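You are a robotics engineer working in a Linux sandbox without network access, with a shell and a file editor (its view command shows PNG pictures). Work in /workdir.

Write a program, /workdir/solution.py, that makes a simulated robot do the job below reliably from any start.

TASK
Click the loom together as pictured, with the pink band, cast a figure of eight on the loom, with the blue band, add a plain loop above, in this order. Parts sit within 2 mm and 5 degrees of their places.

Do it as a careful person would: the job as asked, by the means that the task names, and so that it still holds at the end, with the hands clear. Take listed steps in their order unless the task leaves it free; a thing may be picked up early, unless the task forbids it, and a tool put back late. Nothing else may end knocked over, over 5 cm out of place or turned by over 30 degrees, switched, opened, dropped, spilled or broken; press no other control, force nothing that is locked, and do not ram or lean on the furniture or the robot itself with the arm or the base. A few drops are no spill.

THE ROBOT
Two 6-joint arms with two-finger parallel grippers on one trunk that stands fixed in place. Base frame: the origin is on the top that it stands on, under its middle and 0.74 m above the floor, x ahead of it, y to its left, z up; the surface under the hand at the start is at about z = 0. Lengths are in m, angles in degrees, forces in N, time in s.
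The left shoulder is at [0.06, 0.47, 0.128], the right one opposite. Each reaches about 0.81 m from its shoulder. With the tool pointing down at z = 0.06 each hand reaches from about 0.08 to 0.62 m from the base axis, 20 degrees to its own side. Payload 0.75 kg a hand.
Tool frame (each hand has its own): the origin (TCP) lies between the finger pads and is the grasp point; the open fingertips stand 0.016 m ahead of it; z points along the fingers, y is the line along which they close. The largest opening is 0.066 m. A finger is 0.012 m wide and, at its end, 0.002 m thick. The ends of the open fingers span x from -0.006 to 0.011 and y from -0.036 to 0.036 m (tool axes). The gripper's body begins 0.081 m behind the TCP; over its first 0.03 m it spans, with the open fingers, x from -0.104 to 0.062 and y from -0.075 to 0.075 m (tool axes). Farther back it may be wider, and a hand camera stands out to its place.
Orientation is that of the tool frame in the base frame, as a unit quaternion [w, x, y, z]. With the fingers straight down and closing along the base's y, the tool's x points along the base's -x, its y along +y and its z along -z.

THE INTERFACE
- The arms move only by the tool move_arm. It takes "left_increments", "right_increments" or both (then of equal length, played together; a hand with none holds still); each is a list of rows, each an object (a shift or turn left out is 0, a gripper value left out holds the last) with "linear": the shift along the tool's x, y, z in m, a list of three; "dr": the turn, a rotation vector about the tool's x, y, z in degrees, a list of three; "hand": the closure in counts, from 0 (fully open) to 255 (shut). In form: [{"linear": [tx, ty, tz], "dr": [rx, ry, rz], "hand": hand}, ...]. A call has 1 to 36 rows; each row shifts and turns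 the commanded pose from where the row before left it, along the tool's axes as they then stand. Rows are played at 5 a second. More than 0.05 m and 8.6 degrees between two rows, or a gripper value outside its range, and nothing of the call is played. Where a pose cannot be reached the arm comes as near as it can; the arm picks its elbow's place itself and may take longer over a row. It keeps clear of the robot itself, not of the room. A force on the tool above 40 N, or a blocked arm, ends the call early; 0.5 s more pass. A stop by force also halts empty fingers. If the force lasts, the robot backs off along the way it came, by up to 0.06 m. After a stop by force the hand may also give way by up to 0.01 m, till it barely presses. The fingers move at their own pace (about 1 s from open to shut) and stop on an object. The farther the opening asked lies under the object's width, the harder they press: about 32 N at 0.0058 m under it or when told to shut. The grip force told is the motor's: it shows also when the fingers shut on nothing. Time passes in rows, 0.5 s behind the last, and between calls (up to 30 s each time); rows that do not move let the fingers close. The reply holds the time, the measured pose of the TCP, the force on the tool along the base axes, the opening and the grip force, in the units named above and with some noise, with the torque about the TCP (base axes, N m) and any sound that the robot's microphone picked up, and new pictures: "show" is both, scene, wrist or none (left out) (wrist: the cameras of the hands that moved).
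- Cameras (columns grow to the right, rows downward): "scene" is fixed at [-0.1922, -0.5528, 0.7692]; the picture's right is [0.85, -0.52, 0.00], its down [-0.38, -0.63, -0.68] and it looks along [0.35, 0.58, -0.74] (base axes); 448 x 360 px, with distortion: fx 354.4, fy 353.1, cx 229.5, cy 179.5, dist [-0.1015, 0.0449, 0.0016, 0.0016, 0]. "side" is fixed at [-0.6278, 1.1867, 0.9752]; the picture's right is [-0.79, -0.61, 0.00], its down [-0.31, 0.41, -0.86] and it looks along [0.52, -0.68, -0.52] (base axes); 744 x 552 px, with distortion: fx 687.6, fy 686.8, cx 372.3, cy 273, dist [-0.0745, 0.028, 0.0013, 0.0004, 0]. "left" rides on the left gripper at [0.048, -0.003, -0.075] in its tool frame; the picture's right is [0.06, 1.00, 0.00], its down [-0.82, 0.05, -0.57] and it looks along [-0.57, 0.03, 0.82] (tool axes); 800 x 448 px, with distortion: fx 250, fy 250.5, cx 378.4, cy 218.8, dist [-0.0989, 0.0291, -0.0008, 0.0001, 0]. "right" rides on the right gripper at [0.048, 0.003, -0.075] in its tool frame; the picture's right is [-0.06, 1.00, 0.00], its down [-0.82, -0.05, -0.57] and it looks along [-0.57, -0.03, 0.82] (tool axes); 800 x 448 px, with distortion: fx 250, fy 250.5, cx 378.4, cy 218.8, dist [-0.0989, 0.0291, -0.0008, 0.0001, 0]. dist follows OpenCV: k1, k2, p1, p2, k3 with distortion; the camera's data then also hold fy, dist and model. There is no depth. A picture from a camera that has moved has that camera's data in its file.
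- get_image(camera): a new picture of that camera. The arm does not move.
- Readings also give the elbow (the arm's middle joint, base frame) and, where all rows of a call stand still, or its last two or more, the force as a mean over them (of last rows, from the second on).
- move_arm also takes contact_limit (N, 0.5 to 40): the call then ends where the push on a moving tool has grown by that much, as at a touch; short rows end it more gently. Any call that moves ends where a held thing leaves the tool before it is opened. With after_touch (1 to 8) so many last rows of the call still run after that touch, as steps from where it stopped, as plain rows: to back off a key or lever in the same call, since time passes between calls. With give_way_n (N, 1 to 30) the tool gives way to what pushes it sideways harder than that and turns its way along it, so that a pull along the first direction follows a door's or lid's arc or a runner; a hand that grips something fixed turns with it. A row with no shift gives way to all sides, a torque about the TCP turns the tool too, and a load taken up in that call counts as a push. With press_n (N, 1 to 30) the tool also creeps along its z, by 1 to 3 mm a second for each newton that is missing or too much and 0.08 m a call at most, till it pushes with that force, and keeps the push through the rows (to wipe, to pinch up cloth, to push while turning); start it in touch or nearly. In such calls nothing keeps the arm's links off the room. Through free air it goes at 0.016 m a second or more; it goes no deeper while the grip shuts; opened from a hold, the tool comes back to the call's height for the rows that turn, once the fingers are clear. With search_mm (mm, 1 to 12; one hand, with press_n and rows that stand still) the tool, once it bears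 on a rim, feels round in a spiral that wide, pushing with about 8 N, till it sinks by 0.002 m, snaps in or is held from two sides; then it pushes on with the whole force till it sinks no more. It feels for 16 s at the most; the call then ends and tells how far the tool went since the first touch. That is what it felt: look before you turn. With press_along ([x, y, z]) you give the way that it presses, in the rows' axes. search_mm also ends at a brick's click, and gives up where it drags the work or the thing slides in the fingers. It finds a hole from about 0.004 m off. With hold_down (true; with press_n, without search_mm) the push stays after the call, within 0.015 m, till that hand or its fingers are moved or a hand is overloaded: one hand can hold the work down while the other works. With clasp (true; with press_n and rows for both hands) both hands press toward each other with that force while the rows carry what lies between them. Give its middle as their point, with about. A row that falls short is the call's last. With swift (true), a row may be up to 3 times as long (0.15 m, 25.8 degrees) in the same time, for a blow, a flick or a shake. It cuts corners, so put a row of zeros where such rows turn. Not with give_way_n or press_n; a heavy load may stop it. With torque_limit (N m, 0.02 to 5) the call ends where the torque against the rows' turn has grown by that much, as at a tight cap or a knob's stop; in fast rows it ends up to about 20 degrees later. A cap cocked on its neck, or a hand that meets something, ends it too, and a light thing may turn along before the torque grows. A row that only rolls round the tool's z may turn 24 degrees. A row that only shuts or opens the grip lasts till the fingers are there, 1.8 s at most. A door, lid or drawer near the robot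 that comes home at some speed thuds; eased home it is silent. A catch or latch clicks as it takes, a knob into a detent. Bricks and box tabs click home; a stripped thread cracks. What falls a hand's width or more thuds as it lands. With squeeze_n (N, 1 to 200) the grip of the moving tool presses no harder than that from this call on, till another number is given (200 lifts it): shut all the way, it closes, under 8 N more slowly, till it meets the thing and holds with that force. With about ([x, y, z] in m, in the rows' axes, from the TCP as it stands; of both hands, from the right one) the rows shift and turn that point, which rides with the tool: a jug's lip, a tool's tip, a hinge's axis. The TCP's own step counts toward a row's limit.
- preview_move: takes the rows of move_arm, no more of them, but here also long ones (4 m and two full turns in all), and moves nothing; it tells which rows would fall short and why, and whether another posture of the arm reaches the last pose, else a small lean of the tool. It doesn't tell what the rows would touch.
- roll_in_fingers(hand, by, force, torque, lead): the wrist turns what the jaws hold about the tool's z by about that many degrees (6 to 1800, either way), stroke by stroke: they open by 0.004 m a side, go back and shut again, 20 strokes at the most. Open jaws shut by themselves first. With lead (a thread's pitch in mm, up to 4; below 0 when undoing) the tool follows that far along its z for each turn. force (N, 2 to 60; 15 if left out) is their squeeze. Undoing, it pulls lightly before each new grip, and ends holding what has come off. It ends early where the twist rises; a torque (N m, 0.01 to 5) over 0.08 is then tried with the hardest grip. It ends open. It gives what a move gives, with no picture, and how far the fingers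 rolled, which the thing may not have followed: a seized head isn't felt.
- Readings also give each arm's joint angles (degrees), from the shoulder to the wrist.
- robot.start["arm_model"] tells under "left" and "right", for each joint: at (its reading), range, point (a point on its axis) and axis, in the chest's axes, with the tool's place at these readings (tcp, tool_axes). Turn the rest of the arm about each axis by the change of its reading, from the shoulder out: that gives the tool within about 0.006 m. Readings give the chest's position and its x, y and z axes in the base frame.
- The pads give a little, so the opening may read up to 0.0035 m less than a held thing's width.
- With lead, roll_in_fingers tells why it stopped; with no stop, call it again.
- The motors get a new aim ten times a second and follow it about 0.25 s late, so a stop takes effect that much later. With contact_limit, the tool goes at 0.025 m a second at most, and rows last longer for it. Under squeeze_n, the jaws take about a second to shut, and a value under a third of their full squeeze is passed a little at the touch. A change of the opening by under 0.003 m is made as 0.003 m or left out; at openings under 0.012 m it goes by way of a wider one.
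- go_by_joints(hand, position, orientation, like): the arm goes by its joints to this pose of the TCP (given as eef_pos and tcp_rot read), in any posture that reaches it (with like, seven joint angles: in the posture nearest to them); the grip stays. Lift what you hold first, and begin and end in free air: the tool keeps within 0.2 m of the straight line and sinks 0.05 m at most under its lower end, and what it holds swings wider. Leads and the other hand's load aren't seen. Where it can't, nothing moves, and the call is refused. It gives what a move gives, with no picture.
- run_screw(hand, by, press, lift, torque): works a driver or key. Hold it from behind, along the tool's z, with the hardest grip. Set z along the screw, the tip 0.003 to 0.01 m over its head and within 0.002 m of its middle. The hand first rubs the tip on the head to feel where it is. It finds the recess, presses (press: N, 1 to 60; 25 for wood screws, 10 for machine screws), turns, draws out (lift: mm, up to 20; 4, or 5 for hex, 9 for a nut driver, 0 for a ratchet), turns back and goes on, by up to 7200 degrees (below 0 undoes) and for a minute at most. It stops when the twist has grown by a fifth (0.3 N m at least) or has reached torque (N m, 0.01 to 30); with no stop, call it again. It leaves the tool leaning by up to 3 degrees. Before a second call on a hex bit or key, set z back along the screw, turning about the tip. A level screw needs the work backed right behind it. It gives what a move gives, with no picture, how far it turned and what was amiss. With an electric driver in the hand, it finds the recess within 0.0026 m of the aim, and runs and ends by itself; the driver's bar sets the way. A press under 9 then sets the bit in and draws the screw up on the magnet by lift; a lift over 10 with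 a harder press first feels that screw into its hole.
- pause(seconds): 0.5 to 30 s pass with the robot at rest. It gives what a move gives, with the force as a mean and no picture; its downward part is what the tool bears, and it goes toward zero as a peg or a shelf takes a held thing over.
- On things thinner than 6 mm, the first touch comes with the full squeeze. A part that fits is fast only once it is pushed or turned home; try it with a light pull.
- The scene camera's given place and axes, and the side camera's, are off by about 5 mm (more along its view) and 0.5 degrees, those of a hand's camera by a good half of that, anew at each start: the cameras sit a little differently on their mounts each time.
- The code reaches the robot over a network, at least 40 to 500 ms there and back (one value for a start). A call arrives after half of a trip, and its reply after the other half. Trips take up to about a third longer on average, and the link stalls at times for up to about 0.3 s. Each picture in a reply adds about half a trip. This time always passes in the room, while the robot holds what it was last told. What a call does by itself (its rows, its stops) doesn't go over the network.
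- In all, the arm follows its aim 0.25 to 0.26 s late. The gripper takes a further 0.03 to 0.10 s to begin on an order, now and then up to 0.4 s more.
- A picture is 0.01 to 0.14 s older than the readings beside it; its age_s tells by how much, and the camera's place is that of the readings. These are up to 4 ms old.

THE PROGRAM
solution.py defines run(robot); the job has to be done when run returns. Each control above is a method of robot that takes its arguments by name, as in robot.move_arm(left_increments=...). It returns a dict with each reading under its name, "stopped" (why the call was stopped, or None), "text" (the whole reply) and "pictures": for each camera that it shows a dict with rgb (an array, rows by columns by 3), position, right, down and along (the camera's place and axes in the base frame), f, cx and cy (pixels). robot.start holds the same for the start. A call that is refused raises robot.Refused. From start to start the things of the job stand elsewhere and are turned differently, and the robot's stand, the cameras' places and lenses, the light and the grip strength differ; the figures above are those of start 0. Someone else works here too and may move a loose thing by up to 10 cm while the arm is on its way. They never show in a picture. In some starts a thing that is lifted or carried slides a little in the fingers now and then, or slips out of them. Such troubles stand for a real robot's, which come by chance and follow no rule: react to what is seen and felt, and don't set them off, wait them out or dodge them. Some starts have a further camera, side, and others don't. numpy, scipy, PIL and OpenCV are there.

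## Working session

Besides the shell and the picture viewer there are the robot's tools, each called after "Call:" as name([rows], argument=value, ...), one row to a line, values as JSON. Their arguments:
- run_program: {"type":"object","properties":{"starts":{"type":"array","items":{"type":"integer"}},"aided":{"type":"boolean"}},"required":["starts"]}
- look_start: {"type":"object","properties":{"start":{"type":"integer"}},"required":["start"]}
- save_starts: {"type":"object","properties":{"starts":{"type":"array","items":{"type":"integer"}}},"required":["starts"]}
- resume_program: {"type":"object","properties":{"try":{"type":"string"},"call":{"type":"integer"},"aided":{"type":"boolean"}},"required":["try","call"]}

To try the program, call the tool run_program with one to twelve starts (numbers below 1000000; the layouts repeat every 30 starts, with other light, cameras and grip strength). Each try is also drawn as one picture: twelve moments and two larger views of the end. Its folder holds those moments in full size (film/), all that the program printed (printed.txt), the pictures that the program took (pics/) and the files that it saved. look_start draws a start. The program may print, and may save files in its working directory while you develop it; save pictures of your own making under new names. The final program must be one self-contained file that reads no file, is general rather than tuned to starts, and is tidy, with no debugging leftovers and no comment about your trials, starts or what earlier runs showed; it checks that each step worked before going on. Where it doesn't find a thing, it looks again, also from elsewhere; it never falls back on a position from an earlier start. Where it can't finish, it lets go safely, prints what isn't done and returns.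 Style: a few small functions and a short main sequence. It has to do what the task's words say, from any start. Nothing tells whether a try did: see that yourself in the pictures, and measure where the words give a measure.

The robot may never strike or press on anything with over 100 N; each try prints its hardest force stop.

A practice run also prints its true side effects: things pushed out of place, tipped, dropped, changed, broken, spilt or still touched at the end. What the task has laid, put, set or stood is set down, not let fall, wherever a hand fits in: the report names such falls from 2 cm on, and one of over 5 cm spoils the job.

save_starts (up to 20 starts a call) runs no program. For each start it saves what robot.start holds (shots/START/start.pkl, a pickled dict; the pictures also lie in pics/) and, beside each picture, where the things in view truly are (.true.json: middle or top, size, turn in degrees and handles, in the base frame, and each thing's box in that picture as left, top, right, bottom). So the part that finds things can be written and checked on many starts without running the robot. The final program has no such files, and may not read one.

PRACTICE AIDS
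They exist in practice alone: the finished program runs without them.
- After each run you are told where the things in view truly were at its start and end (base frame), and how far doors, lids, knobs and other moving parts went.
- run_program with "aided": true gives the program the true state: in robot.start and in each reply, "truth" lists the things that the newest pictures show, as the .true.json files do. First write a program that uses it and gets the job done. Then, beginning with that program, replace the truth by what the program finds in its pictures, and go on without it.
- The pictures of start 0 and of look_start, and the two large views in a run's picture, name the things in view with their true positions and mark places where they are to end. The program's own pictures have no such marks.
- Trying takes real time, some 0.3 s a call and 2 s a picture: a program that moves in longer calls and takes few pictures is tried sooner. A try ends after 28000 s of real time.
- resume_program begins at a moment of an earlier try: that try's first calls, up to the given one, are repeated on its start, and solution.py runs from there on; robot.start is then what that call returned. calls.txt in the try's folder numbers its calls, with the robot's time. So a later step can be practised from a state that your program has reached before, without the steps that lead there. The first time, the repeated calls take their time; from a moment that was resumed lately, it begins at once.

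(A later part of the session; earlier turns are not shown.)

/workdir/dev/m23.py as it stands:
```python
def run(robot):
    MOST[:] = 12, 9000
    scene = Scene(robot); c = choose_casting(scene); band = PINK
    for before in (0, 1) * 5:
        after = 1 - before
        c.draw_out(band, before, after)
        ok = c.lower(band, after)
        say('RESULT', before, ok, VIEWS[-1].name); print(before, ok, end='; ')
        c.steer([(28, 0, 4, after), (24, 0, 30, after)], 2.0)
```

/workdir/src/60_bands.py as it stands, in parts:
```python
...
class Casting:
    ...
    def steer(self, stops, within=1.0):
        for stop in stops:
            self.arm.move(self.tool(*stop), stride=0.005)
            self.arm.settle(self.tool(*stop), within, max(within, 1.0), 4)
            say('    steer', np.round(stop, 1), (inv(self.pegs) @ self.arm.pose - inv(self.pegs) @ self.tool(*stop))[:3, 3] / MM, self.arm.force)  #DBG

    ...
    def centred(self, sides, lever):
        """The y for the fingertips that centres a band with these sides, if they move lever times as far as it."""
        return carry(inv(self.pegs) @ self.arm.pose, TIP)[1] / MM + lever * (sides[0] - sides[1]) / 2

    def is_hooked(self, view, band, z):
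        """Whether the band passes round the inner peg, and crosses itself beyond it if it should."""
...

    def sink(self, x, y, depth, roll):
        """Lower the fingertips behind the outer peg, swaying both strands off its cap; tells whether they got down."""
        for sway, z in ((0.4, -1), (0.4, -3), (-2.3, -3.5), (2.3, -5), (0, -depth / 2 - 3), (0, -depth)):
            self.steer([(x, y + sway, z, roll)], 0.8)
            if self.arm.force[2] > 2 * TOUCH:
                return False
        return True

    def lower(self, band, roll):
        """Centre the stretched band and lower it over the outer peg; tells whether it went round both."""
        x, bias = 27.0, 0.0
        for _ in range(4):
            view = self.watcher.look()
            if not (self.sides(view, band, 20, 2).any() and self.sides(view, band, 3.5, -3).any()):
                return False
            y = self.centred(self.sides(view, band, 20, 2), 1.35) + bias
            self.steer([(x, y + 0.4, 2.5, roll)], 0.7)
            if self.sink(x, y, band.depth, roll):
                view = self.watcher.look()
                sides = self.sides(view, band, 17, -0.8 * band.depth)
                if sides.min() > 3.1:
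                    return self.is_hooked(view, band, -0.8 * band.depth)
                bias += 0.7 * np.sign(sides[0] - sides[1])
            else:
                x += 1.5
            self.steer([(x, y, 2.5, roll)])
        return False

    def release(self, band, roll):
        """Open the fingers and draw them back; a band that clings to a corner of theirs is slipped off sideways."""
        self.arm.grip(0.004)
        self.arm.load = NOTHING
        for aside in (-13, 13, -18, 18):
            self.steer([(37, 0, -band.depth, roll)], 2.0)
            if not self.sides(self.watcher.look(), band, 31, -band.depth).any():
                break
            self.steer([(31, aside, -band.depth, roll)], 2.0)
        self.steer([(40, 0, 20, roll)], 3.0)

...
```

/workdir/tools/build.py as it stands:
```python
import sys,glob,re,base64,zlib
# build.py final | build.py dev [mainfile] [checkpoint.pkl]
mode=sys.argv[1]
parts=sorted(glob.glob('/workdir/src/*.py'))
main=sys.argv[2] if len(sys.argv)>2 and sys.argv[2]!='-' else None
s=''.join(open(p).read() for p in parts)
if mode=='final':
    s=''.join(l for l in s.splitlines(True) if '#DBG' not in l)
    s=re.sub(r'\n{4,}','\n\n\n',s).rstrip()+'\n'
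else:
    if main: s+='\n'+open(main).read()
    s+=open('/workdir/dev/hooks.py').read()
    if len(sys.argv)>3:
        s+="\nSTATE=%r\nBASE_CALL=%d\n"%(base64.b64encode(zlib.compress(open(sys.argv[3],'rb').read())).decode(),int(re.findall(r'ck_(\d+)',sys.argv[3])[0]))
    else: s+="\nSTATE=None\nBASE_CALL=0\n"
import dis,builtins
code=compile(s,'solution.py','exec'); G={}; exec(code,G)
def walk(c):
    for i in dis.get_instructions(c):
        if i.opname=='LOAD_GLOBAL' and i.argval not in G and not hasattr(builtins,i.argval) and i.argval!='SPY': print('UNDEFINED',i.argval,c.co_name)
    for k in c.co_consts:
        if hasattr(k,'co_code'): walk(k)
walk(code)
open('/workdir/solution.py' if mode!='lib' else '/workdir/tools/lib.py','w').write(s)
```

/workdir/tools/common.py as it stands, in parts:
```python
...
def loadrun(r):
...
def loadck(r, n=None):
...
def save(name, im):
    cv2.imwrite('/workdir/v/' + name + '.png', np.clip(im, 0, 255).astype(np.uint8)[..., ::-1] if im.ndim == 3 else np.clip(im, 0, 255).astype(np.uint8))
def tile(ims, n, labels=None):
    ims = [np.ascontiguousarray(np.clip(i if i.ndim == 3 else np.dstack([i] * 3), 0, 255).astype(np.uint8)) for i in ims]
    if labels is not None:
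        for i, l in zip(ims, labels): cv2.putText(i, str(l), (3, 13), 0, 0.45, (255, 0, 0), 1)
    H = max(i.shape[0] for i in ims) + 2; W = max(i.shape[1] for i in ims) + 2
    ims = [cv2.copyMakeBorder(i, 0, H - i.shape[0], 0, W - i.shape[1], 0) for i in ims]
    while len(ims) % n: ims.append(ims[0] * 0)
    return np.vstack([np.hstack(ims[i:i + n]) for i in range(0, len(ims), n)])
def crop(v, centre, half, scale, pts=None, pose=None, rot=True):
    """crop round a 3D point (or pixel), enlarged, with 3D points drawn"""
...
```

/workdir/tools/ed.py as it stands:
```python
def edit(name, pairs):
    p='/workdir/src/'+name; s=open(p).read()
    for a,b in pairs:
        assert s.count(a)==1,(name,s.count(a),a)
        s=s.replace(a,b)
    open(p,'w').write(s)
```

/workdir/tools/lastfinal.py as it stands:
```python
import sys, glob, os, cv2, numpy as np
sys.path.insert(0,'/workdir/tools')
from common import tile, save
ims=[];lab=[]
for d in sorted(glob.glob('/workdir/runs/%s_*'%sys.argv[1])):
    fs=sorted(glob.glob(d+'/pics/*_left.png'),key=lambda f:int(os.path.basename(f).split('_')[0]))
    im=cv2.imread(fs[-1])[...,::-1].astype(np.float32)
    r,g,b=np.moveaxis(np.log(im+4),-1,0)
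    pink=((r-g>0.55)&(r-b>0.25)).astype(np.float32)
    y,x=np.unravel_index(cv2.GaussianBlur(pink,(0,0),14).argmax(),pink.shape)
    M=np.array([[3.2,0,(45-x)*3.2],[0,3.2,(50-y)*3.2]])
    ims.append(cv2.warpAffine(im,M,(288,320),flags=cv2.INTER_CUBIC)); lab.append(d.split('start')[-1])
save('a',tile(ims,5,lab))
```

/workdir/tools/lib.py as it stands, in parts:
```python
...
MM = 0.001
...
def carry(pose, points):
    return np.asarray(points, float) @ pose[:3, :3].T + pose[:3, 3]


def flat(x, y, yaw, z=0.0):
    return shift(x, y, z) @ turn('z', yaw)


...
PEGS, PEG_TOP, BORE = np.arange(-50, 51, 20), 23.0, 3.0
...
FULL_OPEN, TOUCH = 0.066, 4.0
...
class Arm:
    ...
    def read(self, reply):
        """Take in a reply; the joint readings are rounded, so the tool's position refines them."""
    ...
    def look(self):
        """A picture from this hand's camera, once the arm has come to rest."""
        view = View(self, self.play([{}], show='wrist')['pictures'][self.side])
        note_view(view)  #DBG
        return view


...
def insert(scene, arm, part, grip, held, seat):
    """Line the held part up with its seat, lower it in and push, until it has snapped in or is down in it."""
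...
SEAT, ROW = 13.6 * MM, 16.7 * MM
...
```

```bash
cd /workdir
cat > /tmp/m3.py <<'EOF'
import sys; sys.path.insert(0,'/workdir/tools')
from common import *
log,V=loadrun(sys.argv[1]); sc=loadck(sys.argv[2]); A=sc.board@flat(ROW,-0.09,-90,SEAT+PEG_TOP*MM)
vs=[v for v in V.values() if v.name[0]=='l'][-45:]
save('a',tile([crop(v,carry(A,[0.010,0,0.0]),(26,46),2.9,rot=False) for v in vs],9,[v.name for v in vs]))
EOF
python /tmp/m3.py 065_start102 063_start102; grep -E "RESULT|sides.* -2 9|hooked" runs/065_start102/dbg.txt | cut -c1-110
```

```text
    sides l2 pink band -2 9 1.0 [-9.2  8. ]
    hooked l4 pink band -8.8 0.74 [4.8 3.6 2.6 2.  2.4 3.2 4.  5.2 6.2 7. ]
RESULT 0 True l4
    sides l5 pink band -2 9 1.0 [-7.2 10.2]
    hooked l9 pink band -8.8 0.74 [4.4 3.2 2.4 2.  3.2 3.8 4.4 5.6 6.4 7.2]
RESULT 1 True l9
    sides l10 pink band -2 9 1.0 [-7.  4.]
    hooked l12 pink band -8.8 0.88 [4.4 3.2 2.2 2.  2.6 3.4 4.4 5.2 6.2 7. ]
RESULT 0 True l12
    sides l13 pink band -2 9 1.0 [-7.4  8.6]
    hooked l19 pink band -8.8 0.8 [8.8 8.8 8.8 8.8 8.8 8.6 8.6 8.6 8.6 8.6]
RESULT 1 False l19
    sides l20 pink band -2 9 0.9 [6.6 8. ]
RESULT 0 False l21
    sides l22 pink band -2 9 0.99 [-0.2  3. ]
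RESULT 1 False l23
    sides l24 pink band -2 9 0.11 None
```

View /workdir/v/a.png

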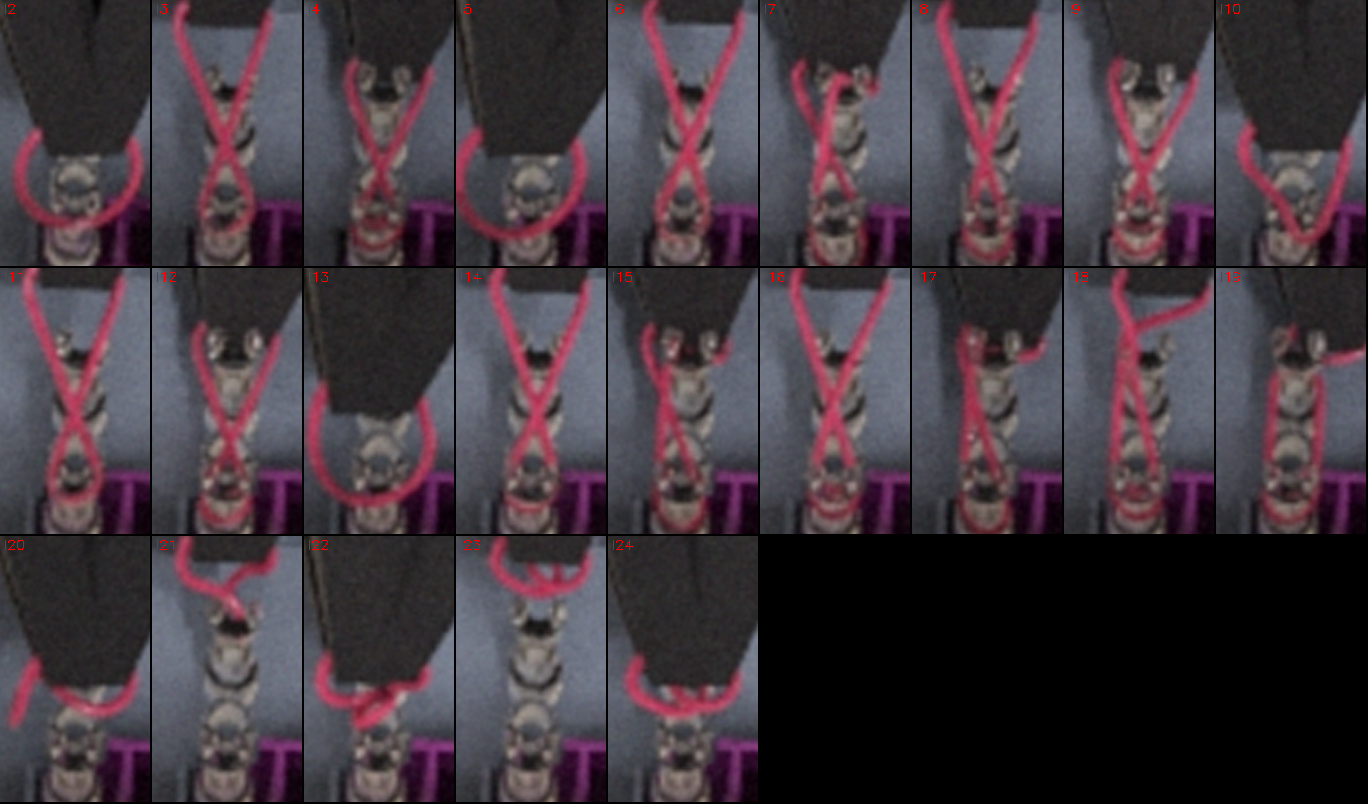

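```bash
cd /workdir && python - <<'EOF'
import glob,re,numpy as np
num=lambda s:np.array(re.findall(r'-?\d+\.?\d*',s),float)
for d in sorted(glob.glob('runs/04[78]_*')+glob.glob('runs/05[3-79]_*')+glob.glob('runs/06[35]_*')):
    if '106' in d or '107' in d: continue
    try: L=open(d+'/dbg.txt').read().split('\n')
    except: continue
    out=[]
    for i,l in enumerate(L):
        if 'pink band 17 -8.8' in l and 'steer' in L[i-1] and '-11' in L[i-1]:
            st=num(L[i-1].split(']')[0]); r=num(l.split('[')[-1]) if '[' in l else [0,0]
            j=max(k for k in range(i) if 'pink band 20 2' in L[k]); s=num(L[j].split('[')[-1])
            e=[num(L[k].split('[')[2])[1] for k in range(j+1,j+6) if 'steer' in L[k]]
            ok=min(-r[0],r[1])>3.1
            out.append('%sr%d w%.1f %s'%('' if ok else '*',st[3],s[1]-s[0],'' if ok else '(%.1f %.1f) e%s'%(r[0],r[1],np.round(e,1))))
    if out: print(d[5:].replace('_start','/'),' | '.join(out))
EOF
```

```text
047/10 r1 w9.0 
047/12 r1 w8.8 
047/14 r1 w11.6 
047/15 r1 w9.2 
047/18 r1 w11.8 
047/2 r1 w11.0 
047/4 r1 w10.4 
047/7 r1 w11.0 
048/2 r1 w10.6 
053/19 r1 w9.4 
054/20 r1 w10.8 
055/1 r1 w9.8 
055/15 r1 w8.8 
055/22 r1 w11.6 
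055/23 r1 w9.2 
055/24 r1 w9.0 
055/25 r1 w10.8 
055/26 r1 w10.0 
055/27 r1 w9.6 
055/28 r1 w10.8 
055/29 r1 w10.8 
057/100 r1 w11.6 
057/101 r1 w10.6 
059/100 r1 w10.4  | *r0 w10.6 (1.0 5.8) e[ 0.2 -0.2 -0.1  0.4 -0.1] | r0 w10.4  | r1 w10.0  | r0 w11.4  | r1 w10.4  | *r0 w10.4 (1.8 4.6) e[-0.2  0.3  0.3  0.8 -0.7] | r0 w9.4  | r1 w10.8  | r0 w10.4  | r1 w10.4  | *r0 w10.6 (1.8 5.0) e[ 0.4 -0.6  0.2  0.8  0.5] | r0 w5.6  | r1 w10.2  | r0 w12.8  | *r0 w9.6 (1.8 4.6) e[-0.6  0.5  0.3 -0.4 -0.5] | r0 w9.8  | r1 w10.8  | *r0 w9.6 (1.2 4.0) e[ 0.4 -0.3 -0.1 -0.3  0.2] | r0 w9.2 
063/102 *r0 w11.0 (-2.6 4.4) e[ 0.   0.   0.2 -0.1 -0.6] | r0 w10.8 
063/103 r1 w9.2 
063/104 r1 w11.8 
063/105 *r1 w9.4 (-2.4 5.0) e[-0.1 -0.3 -0.   0.6 -0.6] | r1 w9.2 
063/108 r1 w9.0 
063/109 r1 w10.8 
065/102 r1 w10.8  | *r0 w10.4 (0.6 5.0) e[ 0.2 -0.4 -0.5 -0.  -0.6] | r0 w11.2  | r1 w10.8  | *r0 w10.4 (2.0 4.8) e[ 0.1 -0.   0.2  0.5  0.7] | *r0 w10.0 (1.8 4.0) e[ 0.   0.2 -0.2 -0.5 -0.1] | r0 w4.8 
```

```bash
cd /workdir && cat > /tmp/e.py <<'EOF'
import sys; sys.path.insert(0,'/workdir/tools')
from ed import edit
s=open('/workdir/src/60_bands.py').read()
a=s.index('    def sink'); b=s.index('    def release')
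s=s[:a]+'''    def sink(self, x, y, depth, roll):
        """Lower the fingertips behind the outer peg, swaying the lower strand and then the upper one off its cap.

        Tells whether they got down.
        """
        for sway, z in ((0.4, 2.5), (0.4, -1), (0.4, -3), (-2.3, -3.5), (2.3, -5), (0, -depth / 2 - 3), (0, -depth)):
            self.steer([(x, y + sway * (2 * roll - 1), z, roll)], 0.75)
            if self.arm.force[2] > 2 * TOUCH:
                return False
        return True

    def lower(self, band, roll):
        """Centre the stretched band and lower it over the outer peg; tells whether it went round both."""
        x, bias = 27.0, 0.0
        for _ in range(4):
            view = self.watcher.look()
            sides = self.sides(view, band, 20, 2)
            if sides.sum() < 7 or not self.sides(view, band, 3.5, -3).any():
                return False
            y = self.centred(sides, 1.35) + bias
            if self.sink(x, y, band.depth, roll):
                view = self.watcher.look()
                sides = self.sides(view, band, 17, -0.8 * band.depth)
                if sides.min() > 3.1:
                    return self.is_hooked(view, band, -0.8 * band.depth)
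                bias += 0.7 * np.sign(sides[0] - sides[1])
            else:
                x += 1.5
            self.steer([(x, y, 2.5, roll)])
        return False

'''+s[b:]
open('/workdir/src/60_bands.py','w').write(s)
EOF
python /tmp/e.py; sed -i 's/for before in (0, 1) \* 5:/for before in (1, 1, 0, 1, 1, 0, 1, 1):/' dev/m23.py; python tools/build.py dev dev/m23.py runs/063_start102/ck_961.pkl; grep -h "blue band 17 -4.8" runs/05[357]_*/dbg.txt runs/063_*/dbg.txt | awk '{gsub(/[\[\]]/," "); printf "%s,%s ", $8,$9}'
```

```text
-4.6,5.2 -4.,4.2 -6.4,7. -4.,4.6 -6.2,7. -4.4,4.2 -6.,7. -4.6,4.2 -6.6,7.2 -4.2,4.4 -6.4,7.2 -4.4,4.4 -6.6,6.2 -4.6,4. -6.,6.8 -4.,4.2 -5.6,6. -4.,4.4 -6.2,7.4 -3.6,4.8 -6.4,6.6 -4.4,4.4 -6.8,6.2 -4.8,3.8 -6.2,6.2 -4.4,4. -6.4,6.6 -4.4,4.2 -5.8,7.2 -5.2,3.6 -7.,6.8 -4.6,4.2 -6.6,5.6 -4.6,4. -6.6,5.2 -5.8,6.8 -4.8,4.4 -6.,7. -4.4,4.2 -6.4,6.8 -4.2,4.4 
```

Call:
resume_program(try="063_start102", call=961, aided=true)

```text
start 102: the program ran to its end; ended at 1642 s after 301 calls; force stops 0; side effects: none; picture: runs/066_start102/film.png
truly, at the start (base frame, m): cross piece middle [0.206, 0.003, 0.005], turned 58.0 degrees; cross piece middle [0.186, -0.379, 0.005], turned -145.0 degrees; cross piece middle [0.416, -0.206, 0.005], turned 84.0 degrees; cross piece middle [0.112, -0.136, 0.005], turned -131.0 degrees; peg bar middle [0.077, 0.181, 0.004], turned -108.0 degrees; peg bar middle [0.384, 0.067, 0.004], turned -18.0 degrees; peg bar middle [0.446, -0.061, 0.004], turned -101.0 degrees; peg bar middle [0.414, 0.281, 0.004], turned -51.0 degrees; loom board middle [0.285, -0.03, 0.009], turned -90.0 degrees; cast-on chart middle [0.549, -0.25, 0.089], turned -90.0 degrees; leaflet middle [0.592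, 0.209, 0.133], turned -87.0 degrees
truly, at the end (base frame, m): cross piece middle [0.285, 0.06, 0.019], turned 91.0 degrees; cross piece middle [0.285, -0.06, 0.019], turned -90.0 degrees; cross piece middle [0.285, -0.12, 0.019], turned 90.0 degrees; cross piece middle [0.285, 0.0, 0.019], turned -90.0 degrees; peg bar middle [0.268, -0.09, 0.026], turned -90.0 degrees; peg bar middle [0.268, 0.03, 0.026], turned -90.0 degrees; peg bar middle [0.302, -0.09, 0.026], turned -90.0 degrees; peg bar middle [0.302, 0.03, 0.026], turned -90.0 degrees; pink band middle [0.301, -0.135, 0.056]; loom board middle [0.285, -0.03, 0.009], turned -90.0 degrees; cast-on chart middle [0.549, -0.25, 0.089], turned -90.0 degrees; leaflet middle [0.592, 0.209, 0.133], turned -87.0 degrees
1 True; 1 True; 0 True; 1 True; 1 True; 0 True; 1 False; 1 False; cpu 4 calls 301 t 1642
```

```bash
cd /workdir; python /tmp/m3.py 066_start102 063_start102; grep -E "RESULT|sides.* (-2 9|17 -8.8)" runs/066_start102/dbg.txt | cut -c1-110
```

```text
    sides l2 pink band -2 9 1.0 [-7.   9.6]
    sides l4 pink band 17 -8.8 1.0 [-0.4  5.2]
    sides l6 pink band 17 -8.8 1.0 [-5.4  4.6]
RESULT 1 True l6
    sides l7 pink band -2 9 1.0 [-7.6  8.8]
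    sides l9 pink band 17 -8.8 1.0 [-4.6  5. ]
RESULT 1 True l9
    sides l10 pink band -2 9 1.0 [-7.8  8.6]
    sides l12 pink band 17 -8.8 1.0 [-4.8  4.8]
RESULT 0 True l12
    sides l13 pink band -2 9 1.0 [-7.6  8.6]
    sides l15 pink band 17 -8.8 1.0 [-4.6  5.4]
RESULT 1 True l15
    sides l16 pink band -2 9 1.0 [-6.6 10.2]
    sides l18 pink band 17 -8.8 1.0 [-4.6  4.8]
RESULT 1 True l18
    sides l19 pink band -2 9 1.0 [-8.6  8.2]
    sides l21 pink band 17 -8.8 1.0 [-4.6  4.4]
RESULT 0 True l21
    sides l22 pink band -2 9 1.0 [-1.8  5.6]
RESULT 1 False l23
    sides l24 pink band -2 9 1.0 [-7.8  8.6]
    sides l26 pink band 17 -8.8 1.0 [2.2 5.4]
RESULT 1 False l27
```

View /workdir/v/a.png

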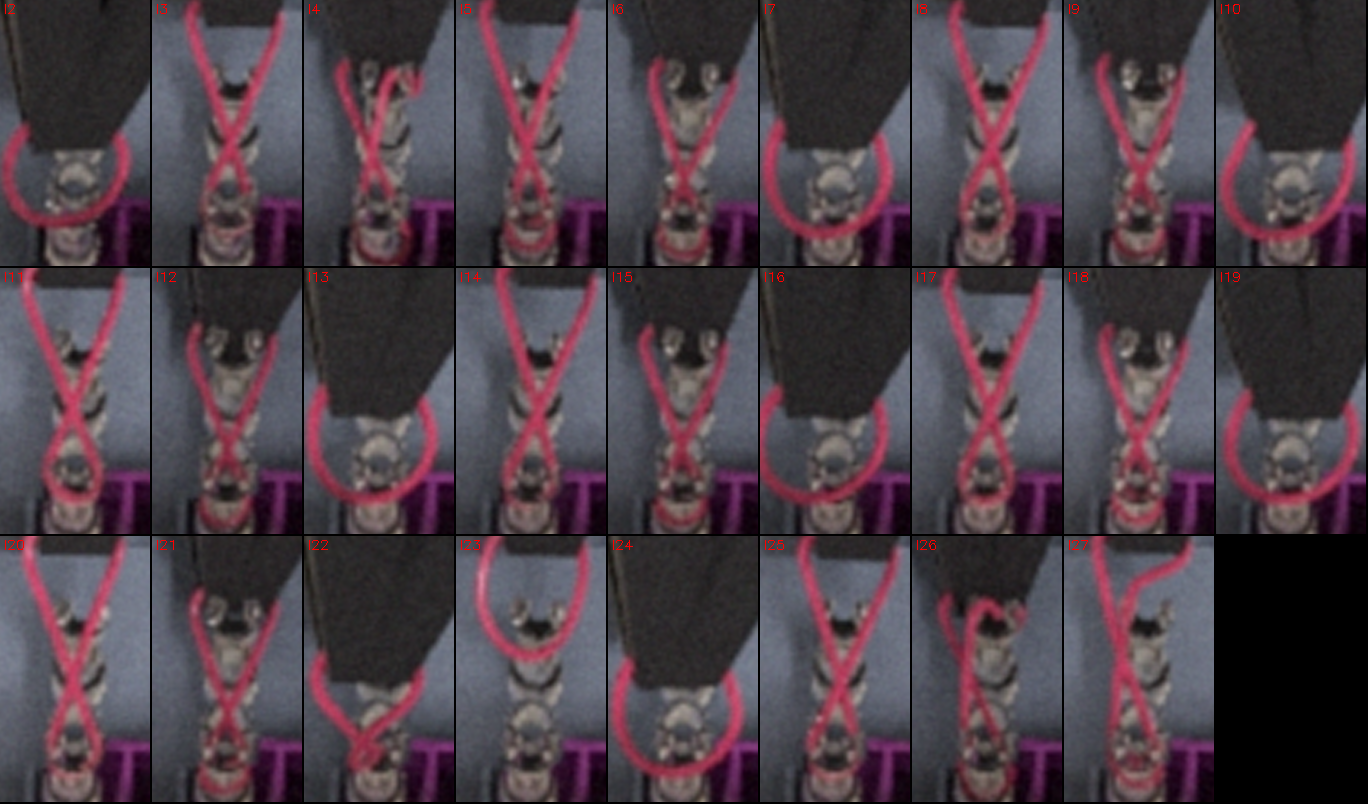

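```bash
cd /workdir; cat src/60_bands.py
```

```text
# ---------------------------------------------------------------- the bands

# How a band shows in a picture's tints, whether it is crossed, and how far down the pegs it goes (mm).
Band = namedtuple('Band', 'name shade crossed depth')
PINK = Band('pink band', lambda blue, magenta: np.minimum(-blue / 0.3, magenta / 0.5), True, 11)
BLUE = Band('blue band', lambda blue, magenta: np.minimum((blue - 0.55) / 0.4, (0.25 - magenta) / 0.2), False, 6)
RING, RING_MIDDLE, PINCH = 8.3 * MM, 15 * MM, 3.7 * MM
SEAT, ROW = 13.6 * MM, 16.7 * MM


class Missing(Trouble):
    """A band is not where it should be."""


def band_colour(view, band, points):
    """How clearly a picture shows the band's colour at these rows of points: 1 fully, 0 hardly, less not at all."""
    return sample(np.float32(np.clip(band.shade(*view.tints()), -1.5, 1)), view.project(points))


def pinch(scene, arm, ring, yaws=(90, -90), heights=(0, 0.05)):
    """A tool pose at the top of a standing ring, whose axis is its frame's x; yaws of 90 take it by its faces."""
    for bend, lean, yaw in product((60, 45, 30), (0, 12, 24, 36, -12, -24), yaws):
        pose = ring @ turn('x', lean) @ shift(z=RING - PINCH) @ turn('z', yaw) @ DOWN @ shift(*-TIP)
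        if all(scene.allows(arm, shift(z=z) @ pose, margin=4) for z in heights) and arm.solve(pose)[2] > bend:
            return shift(z=heights[0]) @ pose
    raise Trouble('the band stand is out of reach')


def find_ring(view, band, ring, along):
    """The frame of the ring whose upper half a picture shows in the stand, up to so many mm along it from a guess."""
    arc = carry(turn('y', 90), circle(0, 7.9, 0, 40)[10:31])
    places = np.mgrid[-5:5.1:0.25, -along:along + 0.1:0.5, :1].reshape(3, -1).T * MM
    scores = band_colour(view, band, carry(ring, places[:, None] + arc)).mean(1)
    scores -= np.median(scores)
    say('  ring', view.name, round(scores.max(), 2), places[scores > 0.85 * scores.max()].mean(0) / MM)  #DBG
    if scores.max() < 0.3:
        raise Missing('the %s was not seen in the stand' % band.name)
    return ring @ shift(*places[scores > 0.85 * scores.max()].mean(0))


def take_band(scene, arm, band, first_look):
    """Find a band in the stand by its colour, from its side and then edge on; pinch its top and lift it out."""
    ring, arm.load = scene.board @ shift(STAND, 0, RING_MIDDLE), NOTHING
    for yaws, height, along in ((*first_look, 45), ((90, -90), 0.025, 0)):
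        scene.travel(arm, pinch(scene, arm, ring, yaws, [height]), opening=0.03)
        ring = find_ring(arm.look(), band, ring, along)
    arm.grip(0.014)
    descend(arm, pinch(scene, arm, ring))
    arm.grip(0)
    arm.load = TIP[None] + [0, 0, 2 * RING]
    rise(arm, 0.04)


class Casting:
    """The last two pegs of a row: one hand casts on them, leaning outward, while the other watches along the row.

    Places are in mm from the top of the inner peg: x toward the outer peg, y aside and z up.
    """

    def __init__(self, scene, arm, row, lean, spin, twist):
        self.scene, self.arm, self.watcher = scene, arm, scene.arms[arm.sign > 0]
        self.pegs = scene.board @ flat(row, 0.09 * arm.sign, 90 * arm.sign, SEAT + PEG_TOP * MM)
        self.lean, self.spin, self.twist = lean, spin, twist

    def tool(self, x, y, z, twisted):
        place = shift(x * MM, y * MM, z * MM)
        return self.pegs @ place @ self.lean @ turn('z', 90 + self.spin + twisted * self.twist) @ DOWN @ shift(*-TIP)

    def is_possible(self):
        stops = [(3, 30, 0), (40, 20, 0), (40, -12, 0), (21, 2, 0.33)]
        stops += [(x, z, 1 - roll) for x, z, roll in stops[::-1]]
        poses = [self.tool(x, 0, z, roll) for x, z, roll in stops]
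        return (all(self.scene.allows(self.arm, pose, margin=4) for pose in poses)
                and abs(np.diff([self.arm.solve(pose)[5] for pose in poses])).max() < 90
                and self.viewpoint() is not None and self.scene.permits(self.arm, poses))

    def viewpoint(self):
        """A pose of the watching hand with its camera over the row, clear of the casting hand."""
        sights = carry(self.pegs, np.array([[x, y, 0] for x in (-10, 28) for y in (-10, 10)]) * MM)
        hull = np.r_[HAND_HULL, finger_points(FULL_OPEN)]
        for back, tilt, yaw in product((0.03, 0.045, 0.06), (20, 35, 50, 5), (180, 160, 200, 135, 225, 90, 270)):
            eye = shift(-back, 0, 0.11) @ turn('y', -tilt) @ turn('z', yaw) @ DOWN
            place = eye @ shift(*-self.watcher.mount[:3, 3])
            if (carry(place, hull)[:, 0].max() < -0.015 and self.scene.allows(self.watcher, self.pegs @ place, 0.02, 4)
                    and self.watcher.sees(self.pegs @ place, sights).all()):
                return self.pegs @ place
        return None

    def steer(self, stops, within=1.0):
        for stop in stops:
            self.arm.move(self.tool(*stop), stride=0.005)
            self.arm.settle(self.tool(*stop), within, max(within, 1.0), 4)
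            say('    steer', np.round(stop, 1), (inv(self.pegs) @ self.arm.pose - inv(self.pegs) @ self.tool(*stop))[:3, 3] / MM, self.arm.force)  #DBG

    def sides(self, view, band, x, z):
        """How far the band reaches toward -y and +y where it passes a place along the row; zeros if it does not."""
        points = np.moveaxis(np.mgrid[x - 0.5:x + 0.6:0.5, -15:15:0.2, z:z + 0.5][..., 0], 0, -1)
        colour = band_colour(view, band, carry(self.pegs, points * MM)).clip(0).mean(0)
        asides = points[0, colour > max(0.2, 0.4 * colour.max()), 1]
        if x in (-2, 3.5, 15.5, 17, 20, 31): say('    sides', view.name, band.name, x, z, round(colour.max(), 2), asides[[0, -1]] if len(asides) else None)  #DBG
        return asides[[0, -1]] * [-1, 1] if len(asides) else np.zeros(2)

    def centred(self, sides, lever):
        """The y for the fingertips that centres a band with these sides, if they move lever times as far as it."""
        return carry(inv(self.pegs) @ self.arm.pose, TIP)[1] / MM + lever * (sides[0] - sides[1]) / 2

    def is_hooked(self, view, band, z):
        """Whether the band passes round the inner peg, and crosses itself beyond it if it should."""
        widths = np.array([self.sides(view, band, x, z).sum() for x in range(5, 15)])
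        arcs = np.array([circle(0, 3.4, height, 24)[8:17] for height in np.arange(0, -16, -0.5)])
        behind = band_colour(view, band, carry(self.pegs, arcs)).clip(0).mean(1).max()
        say('    hooked', view.name, band.name, z, round(float(behind), 2), widths)  #DBG
        if band.crossed:
            return behind > 0.2 and ((widths > 0) & (widths < 3.8)).any()
        return np.sort(widths)[1] > 7.5

    def is_on(self, band):
        """Whether the band lies round both pegs; in doubt, the board is sighted for another look."""
        z = -0.8 * band.depth
        for _ in range(2):
            view = sight_board(self.scene, self.watcher)
            sides = self.sides(view, band, 15.5, z)
            if self.is_hooked(view, band, z) and sides.min() > 1.8 and sides.sum() > 6:
                return True
        return False

    def draw_out(self, band, before, after):
        """Hang the held ring on the inner peg, roll the hand and stretch the ring past the outer peg."""
        self.steer([(3, 0, 30, before), (3, 0, 14, before)])
        sides = self.sides(sight_board(self.scene, self.watcher), band, -2, 9)
        if not sides.any():
            raise Missing('the %s was not seen in the fingers' % band.name)
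        aside = self.centred(sides, 1) * (sides.sum() > 10)
        rolls = np.linspace(before, after, 4 if band.crossed else 1)
        self.steer([(1, aside, 3, before), (10, aside / 2, 3, before), *((18, 0, 4, roll) for roll in rolls),
                    (27, 0, 3.5, after)], 1.2)

    def sink(self, x, y, depth, roll):
        """Lower the fingertips behind the outer peg, swaying the lower strand and then the upper one off its cap.

        Tells whether they got down.
        """
        for sway, z in ((0.4, 2.5), (0.4, -1), (0.4, -3), (-2.3, -3.5), (2.3, -5), (0, -depth / 2 - 3), (0, -depth)):
            self.steer([(x, y + sway * (2 * roll - 1), z, roll)], 0.75)
            if self.arm.force[2] > 2 * TOUCH:
                return False
        return True

    def lower(self, band, roll):
        """Centre the stretched band and lower it over the outer peg; tells whether it went round both."""
        x, bias = 27.0, 0.0
        for _ in range(4):
            view = self.watcher.look()
            sides = self.sides(view, band, 20, 2)
            if sides.sum() < 7 or not self.sides(view, band, 3.5, -3).any():
                return False
            y = self.centred(sides, 1.35) + bias
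            if self.sink(x, y, band.depth, roll):
                view = self.watcher.look()
                sides = self.sides(view, band, 17, -0.8 * band.depth)
                if sides.min() > 3.1:
                    return self.is_hooked(view, band, -0.8 * band.depth)
                bias += 0.7 * np.sign(sides[0] - sides[1])
            else:
                x += 1.5
            self.steer([(x, y, 2.5, roll)])
        return False

    def release(self, band, roll):
        """Open the fingers and draw them back; a band that clings to a corner of theirs is slipped off sideways."""
        self.arm.grip(0.004)
        self.arm.load = NOTHING
        for aside in (-13, 13, -18, 18):
            self.steer([(37, 0, -band.depth, roll)], 2.0)
            if not self.sides(self.watcher.look(), band, 31, -band.depth).any():
                break
            self.steer([(31, aside, -band.depth, roll)], 2.0)
        self.steer([(40, 0, 20, roll)], 3.0)

    def lay(self, band):
        """Cast the band that the hand holds, and let go of it; each new attempt starts from the hand's other roll."""
        self.scene.travel(self.arm, self.tool(3, 0, 30, 0))
        sight_board(self.scene, self.arm)
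        self.scene.travel(self.watcher, self.viewpoint(), opening=FULL_OPEN)
        checkpoint(self.scene, 'band in hand')  #DBG
        for before in (0, 1) * 4:
            after = before ^ band.crossed
            self.draw_out(band, before, after)
            if self.lower(band, after):
                return self.release(band, after)
            self.steer([(28, 0, 4, after), (24, 0, 30, after)], 2.0)
        raise Trouble('the %s did not go round the pegs' % band.name)


def choose_casting(scene):
    """The most even way to cast at the loom's right end, where the pegs' caps overhang against the band's pull."""
    leans = [turn('z', heading) @ turn('y', slant) for heading, slant in ((0, 45), (15, 43), (25, 42))]
    turns = (0, -180), (15, -180), (-15, -165), (-15, -150), (30, -180)
    for lean, (spin, twist), row in product(leans, turns, (ROW, -ROW)):
        casting = Casting(scene, scene.arms[1], row, lean, spin, twist)
        if casting.is_possible():
            return casting
    raise Trouble('no two pegs are within reach')


def cast(scene, band):
    """Take a band from the stand and lay it round the two pegs; if it is missed, look for it from elsewhere."""
    scene.map_parts()
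    scene.casting = casting = scene.casting or choose_casting(scene)
    say(band.name, casting.arm.side, casting.spin, casting.twist, (inv(scene.board) @ casting.pegs)[:2, 3] / MM); EXTRA['A'] = casting.pegs  #DBG
    for first_look in (((180, 0), 0.045), ((0, 180), 0.06), ((180, 0), 0.03)):
        with suppress(Missing):
            scene.make_way(casting.arm)
            take_band(scene, casting.arm, band, first_look)
            casting.lay(band)
            if casting.is_on(band):
                return
            raise Trouble('the %s does not lie as it should' % band.name)
    raise Trouble('the %s could not be taken from the stand' % band.name)
```

```bash
cd /workdir; cat src/70_main.py; cat tools/build.py; cat tools/lastfinal.py; wc -l src/*.py
```

```text
# ---------------------------------------------------------------- the job

JOB = ([('cross piece %d' % (n + 1), fill_seat, Cross, flat(0, y, 0, SEAT)) for n, y in enumerate(SEATS)]
       + [('peg bar %d' % (n + 1), fill_seat, Bar, flat(x, y, -90, SEAT))
          for n, (x, y) in enumerate(((ROW, 0.06), (ROW, -0.06), (-ROW, 0.06), (-ROW, -0.06)))]
       + [('the pink figure of eight', cast, PINK), ('the blue loop', cast, BLUE)])


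def run(robot):
    scene, left = Scene(robot), list(JOB)
    try:
        survey = scene.prepare()
        for kind in (Cross, Bar):
            if STATE: left = left[scene.done:]; break  #DBG
            search(scene, kind, scene.board @ kind.rests[0], survey)
        say('found', [(p.name[0], p.middle * 1e3) for p in scene.loose])  #DBG
        while left:
            scene.done = len(JOB) - len(left); checkpoint(scene, 'before ' + left[0][0])  #DBG
            _, step, *details = left[0]
            step(scene, *details)
            left.pop(0)
    except (Trouble, robot.Refused) as trouble:
        print('Stopped, as %s. Not done: %s.' % (trouble, ', '.join(name for name, *_ in left)))
    for arm in scene.arms[::-1]:
        with suppress(Trouble, robot.Refused):
            if len(arm.load):
                empty_hand(scene, arm)
            scene.park(arm)
import sys,glob,re,base64,zlib
# build.py final | build.py dev [mainfile] [checkpoint.pkl]
mode=sys.argv[1]
parts=sorted(glob.glob('/workdir/src/*.py'))
main=sys.argv[2] if len(sys.argv)>2 and sys.argv[2]!='-' else None
s=''.join(open(p).read() for p in parts)
if mode=='final':
    s=''.join(l for l in s.splitlines(True) if '#DBG' not in l)
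    s=re.sub(r'\n{4,}','\n\n\n',s).rstrip()+'\n'
else:
    if main: s+='\n'+open(main).read()
    s+=open('/workdir/dev/hooks.py').read()
    if len(sys.argv)>3:
        s+="\nSTATE=%r\nBASE_CALL=%d\n"%(base64.b64encode(zlib.compress(open(sys.argv[3],'rb').read())).decode(),int(re.findall(r'ck_(\d+)',sys.argv[3])[0]))
    else: s+="\nSTATE=None\nBASE_CALL=0\n"
import dis,builtins
code=compile(s,'solution.py','exec'); G={}; exec(code,G)
def walk(c):
    for i in dis.get_instructions(c):
        if i.opname=='LOAD_GLOBAL' and i.argval not in G and not hasattr(builtins,i.argval) and i.argval!='SPY': print('UNDEFINED',i.argval,c.co_name)
    for k in c.co_consts:
        if hasattr(k,'co_code'): walk(k)
walk(code)
open('/workdir/solution.py' if mode!='lib' else '/workdir/tools/lib.py','w').write(s)
import sys, glob, os, cv2, numpy as np
sys.path.insert(0,'/workdir/tools')
from common import tile, save
ims=[];lab=[]
for d in sorted(glob.glob('/workdir/runs/%s_*'%sys.argv[1])):
    fs=sorted(glob.glob(d+'/pics/*_left.png'),key=lambda f:int(os.path.basename(f).split('_')[0]))
    im=cv2.imread(fs[-1])[...,::-1].astype(np.float32)
    r,g,b=np.moveaxis(np.log(im+4),-1,0)
    pink=((r-g>0.55)&(r-b>0.25)).astype(np.float32)
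    y,x=np.unravel_index(cv2.GaussianBlur(pink,(0,0),14).argmax(),pink.shape)
    M=np.array([[3.2,0,(45-x)*3.2],[0,3.2,(50-y)*3.2]])
    ims.append(cv2.warpAffine(im,M,(288,320),flags=cv2.INTER_CUBIC)); lab.append(d.split('start')[-1])
save('a',tile(ims,5,lab))
   79 src/10_geometry.py
  178 src/20_view.py
  197 src/25_parts.py
  292 src/30_arm.py
  312 src/40_scene.py
  254 src/45_search.py
  339 src/50_handling.py
  221 src/60_bands.py
   30 src/70_main.py
 1902 total
```

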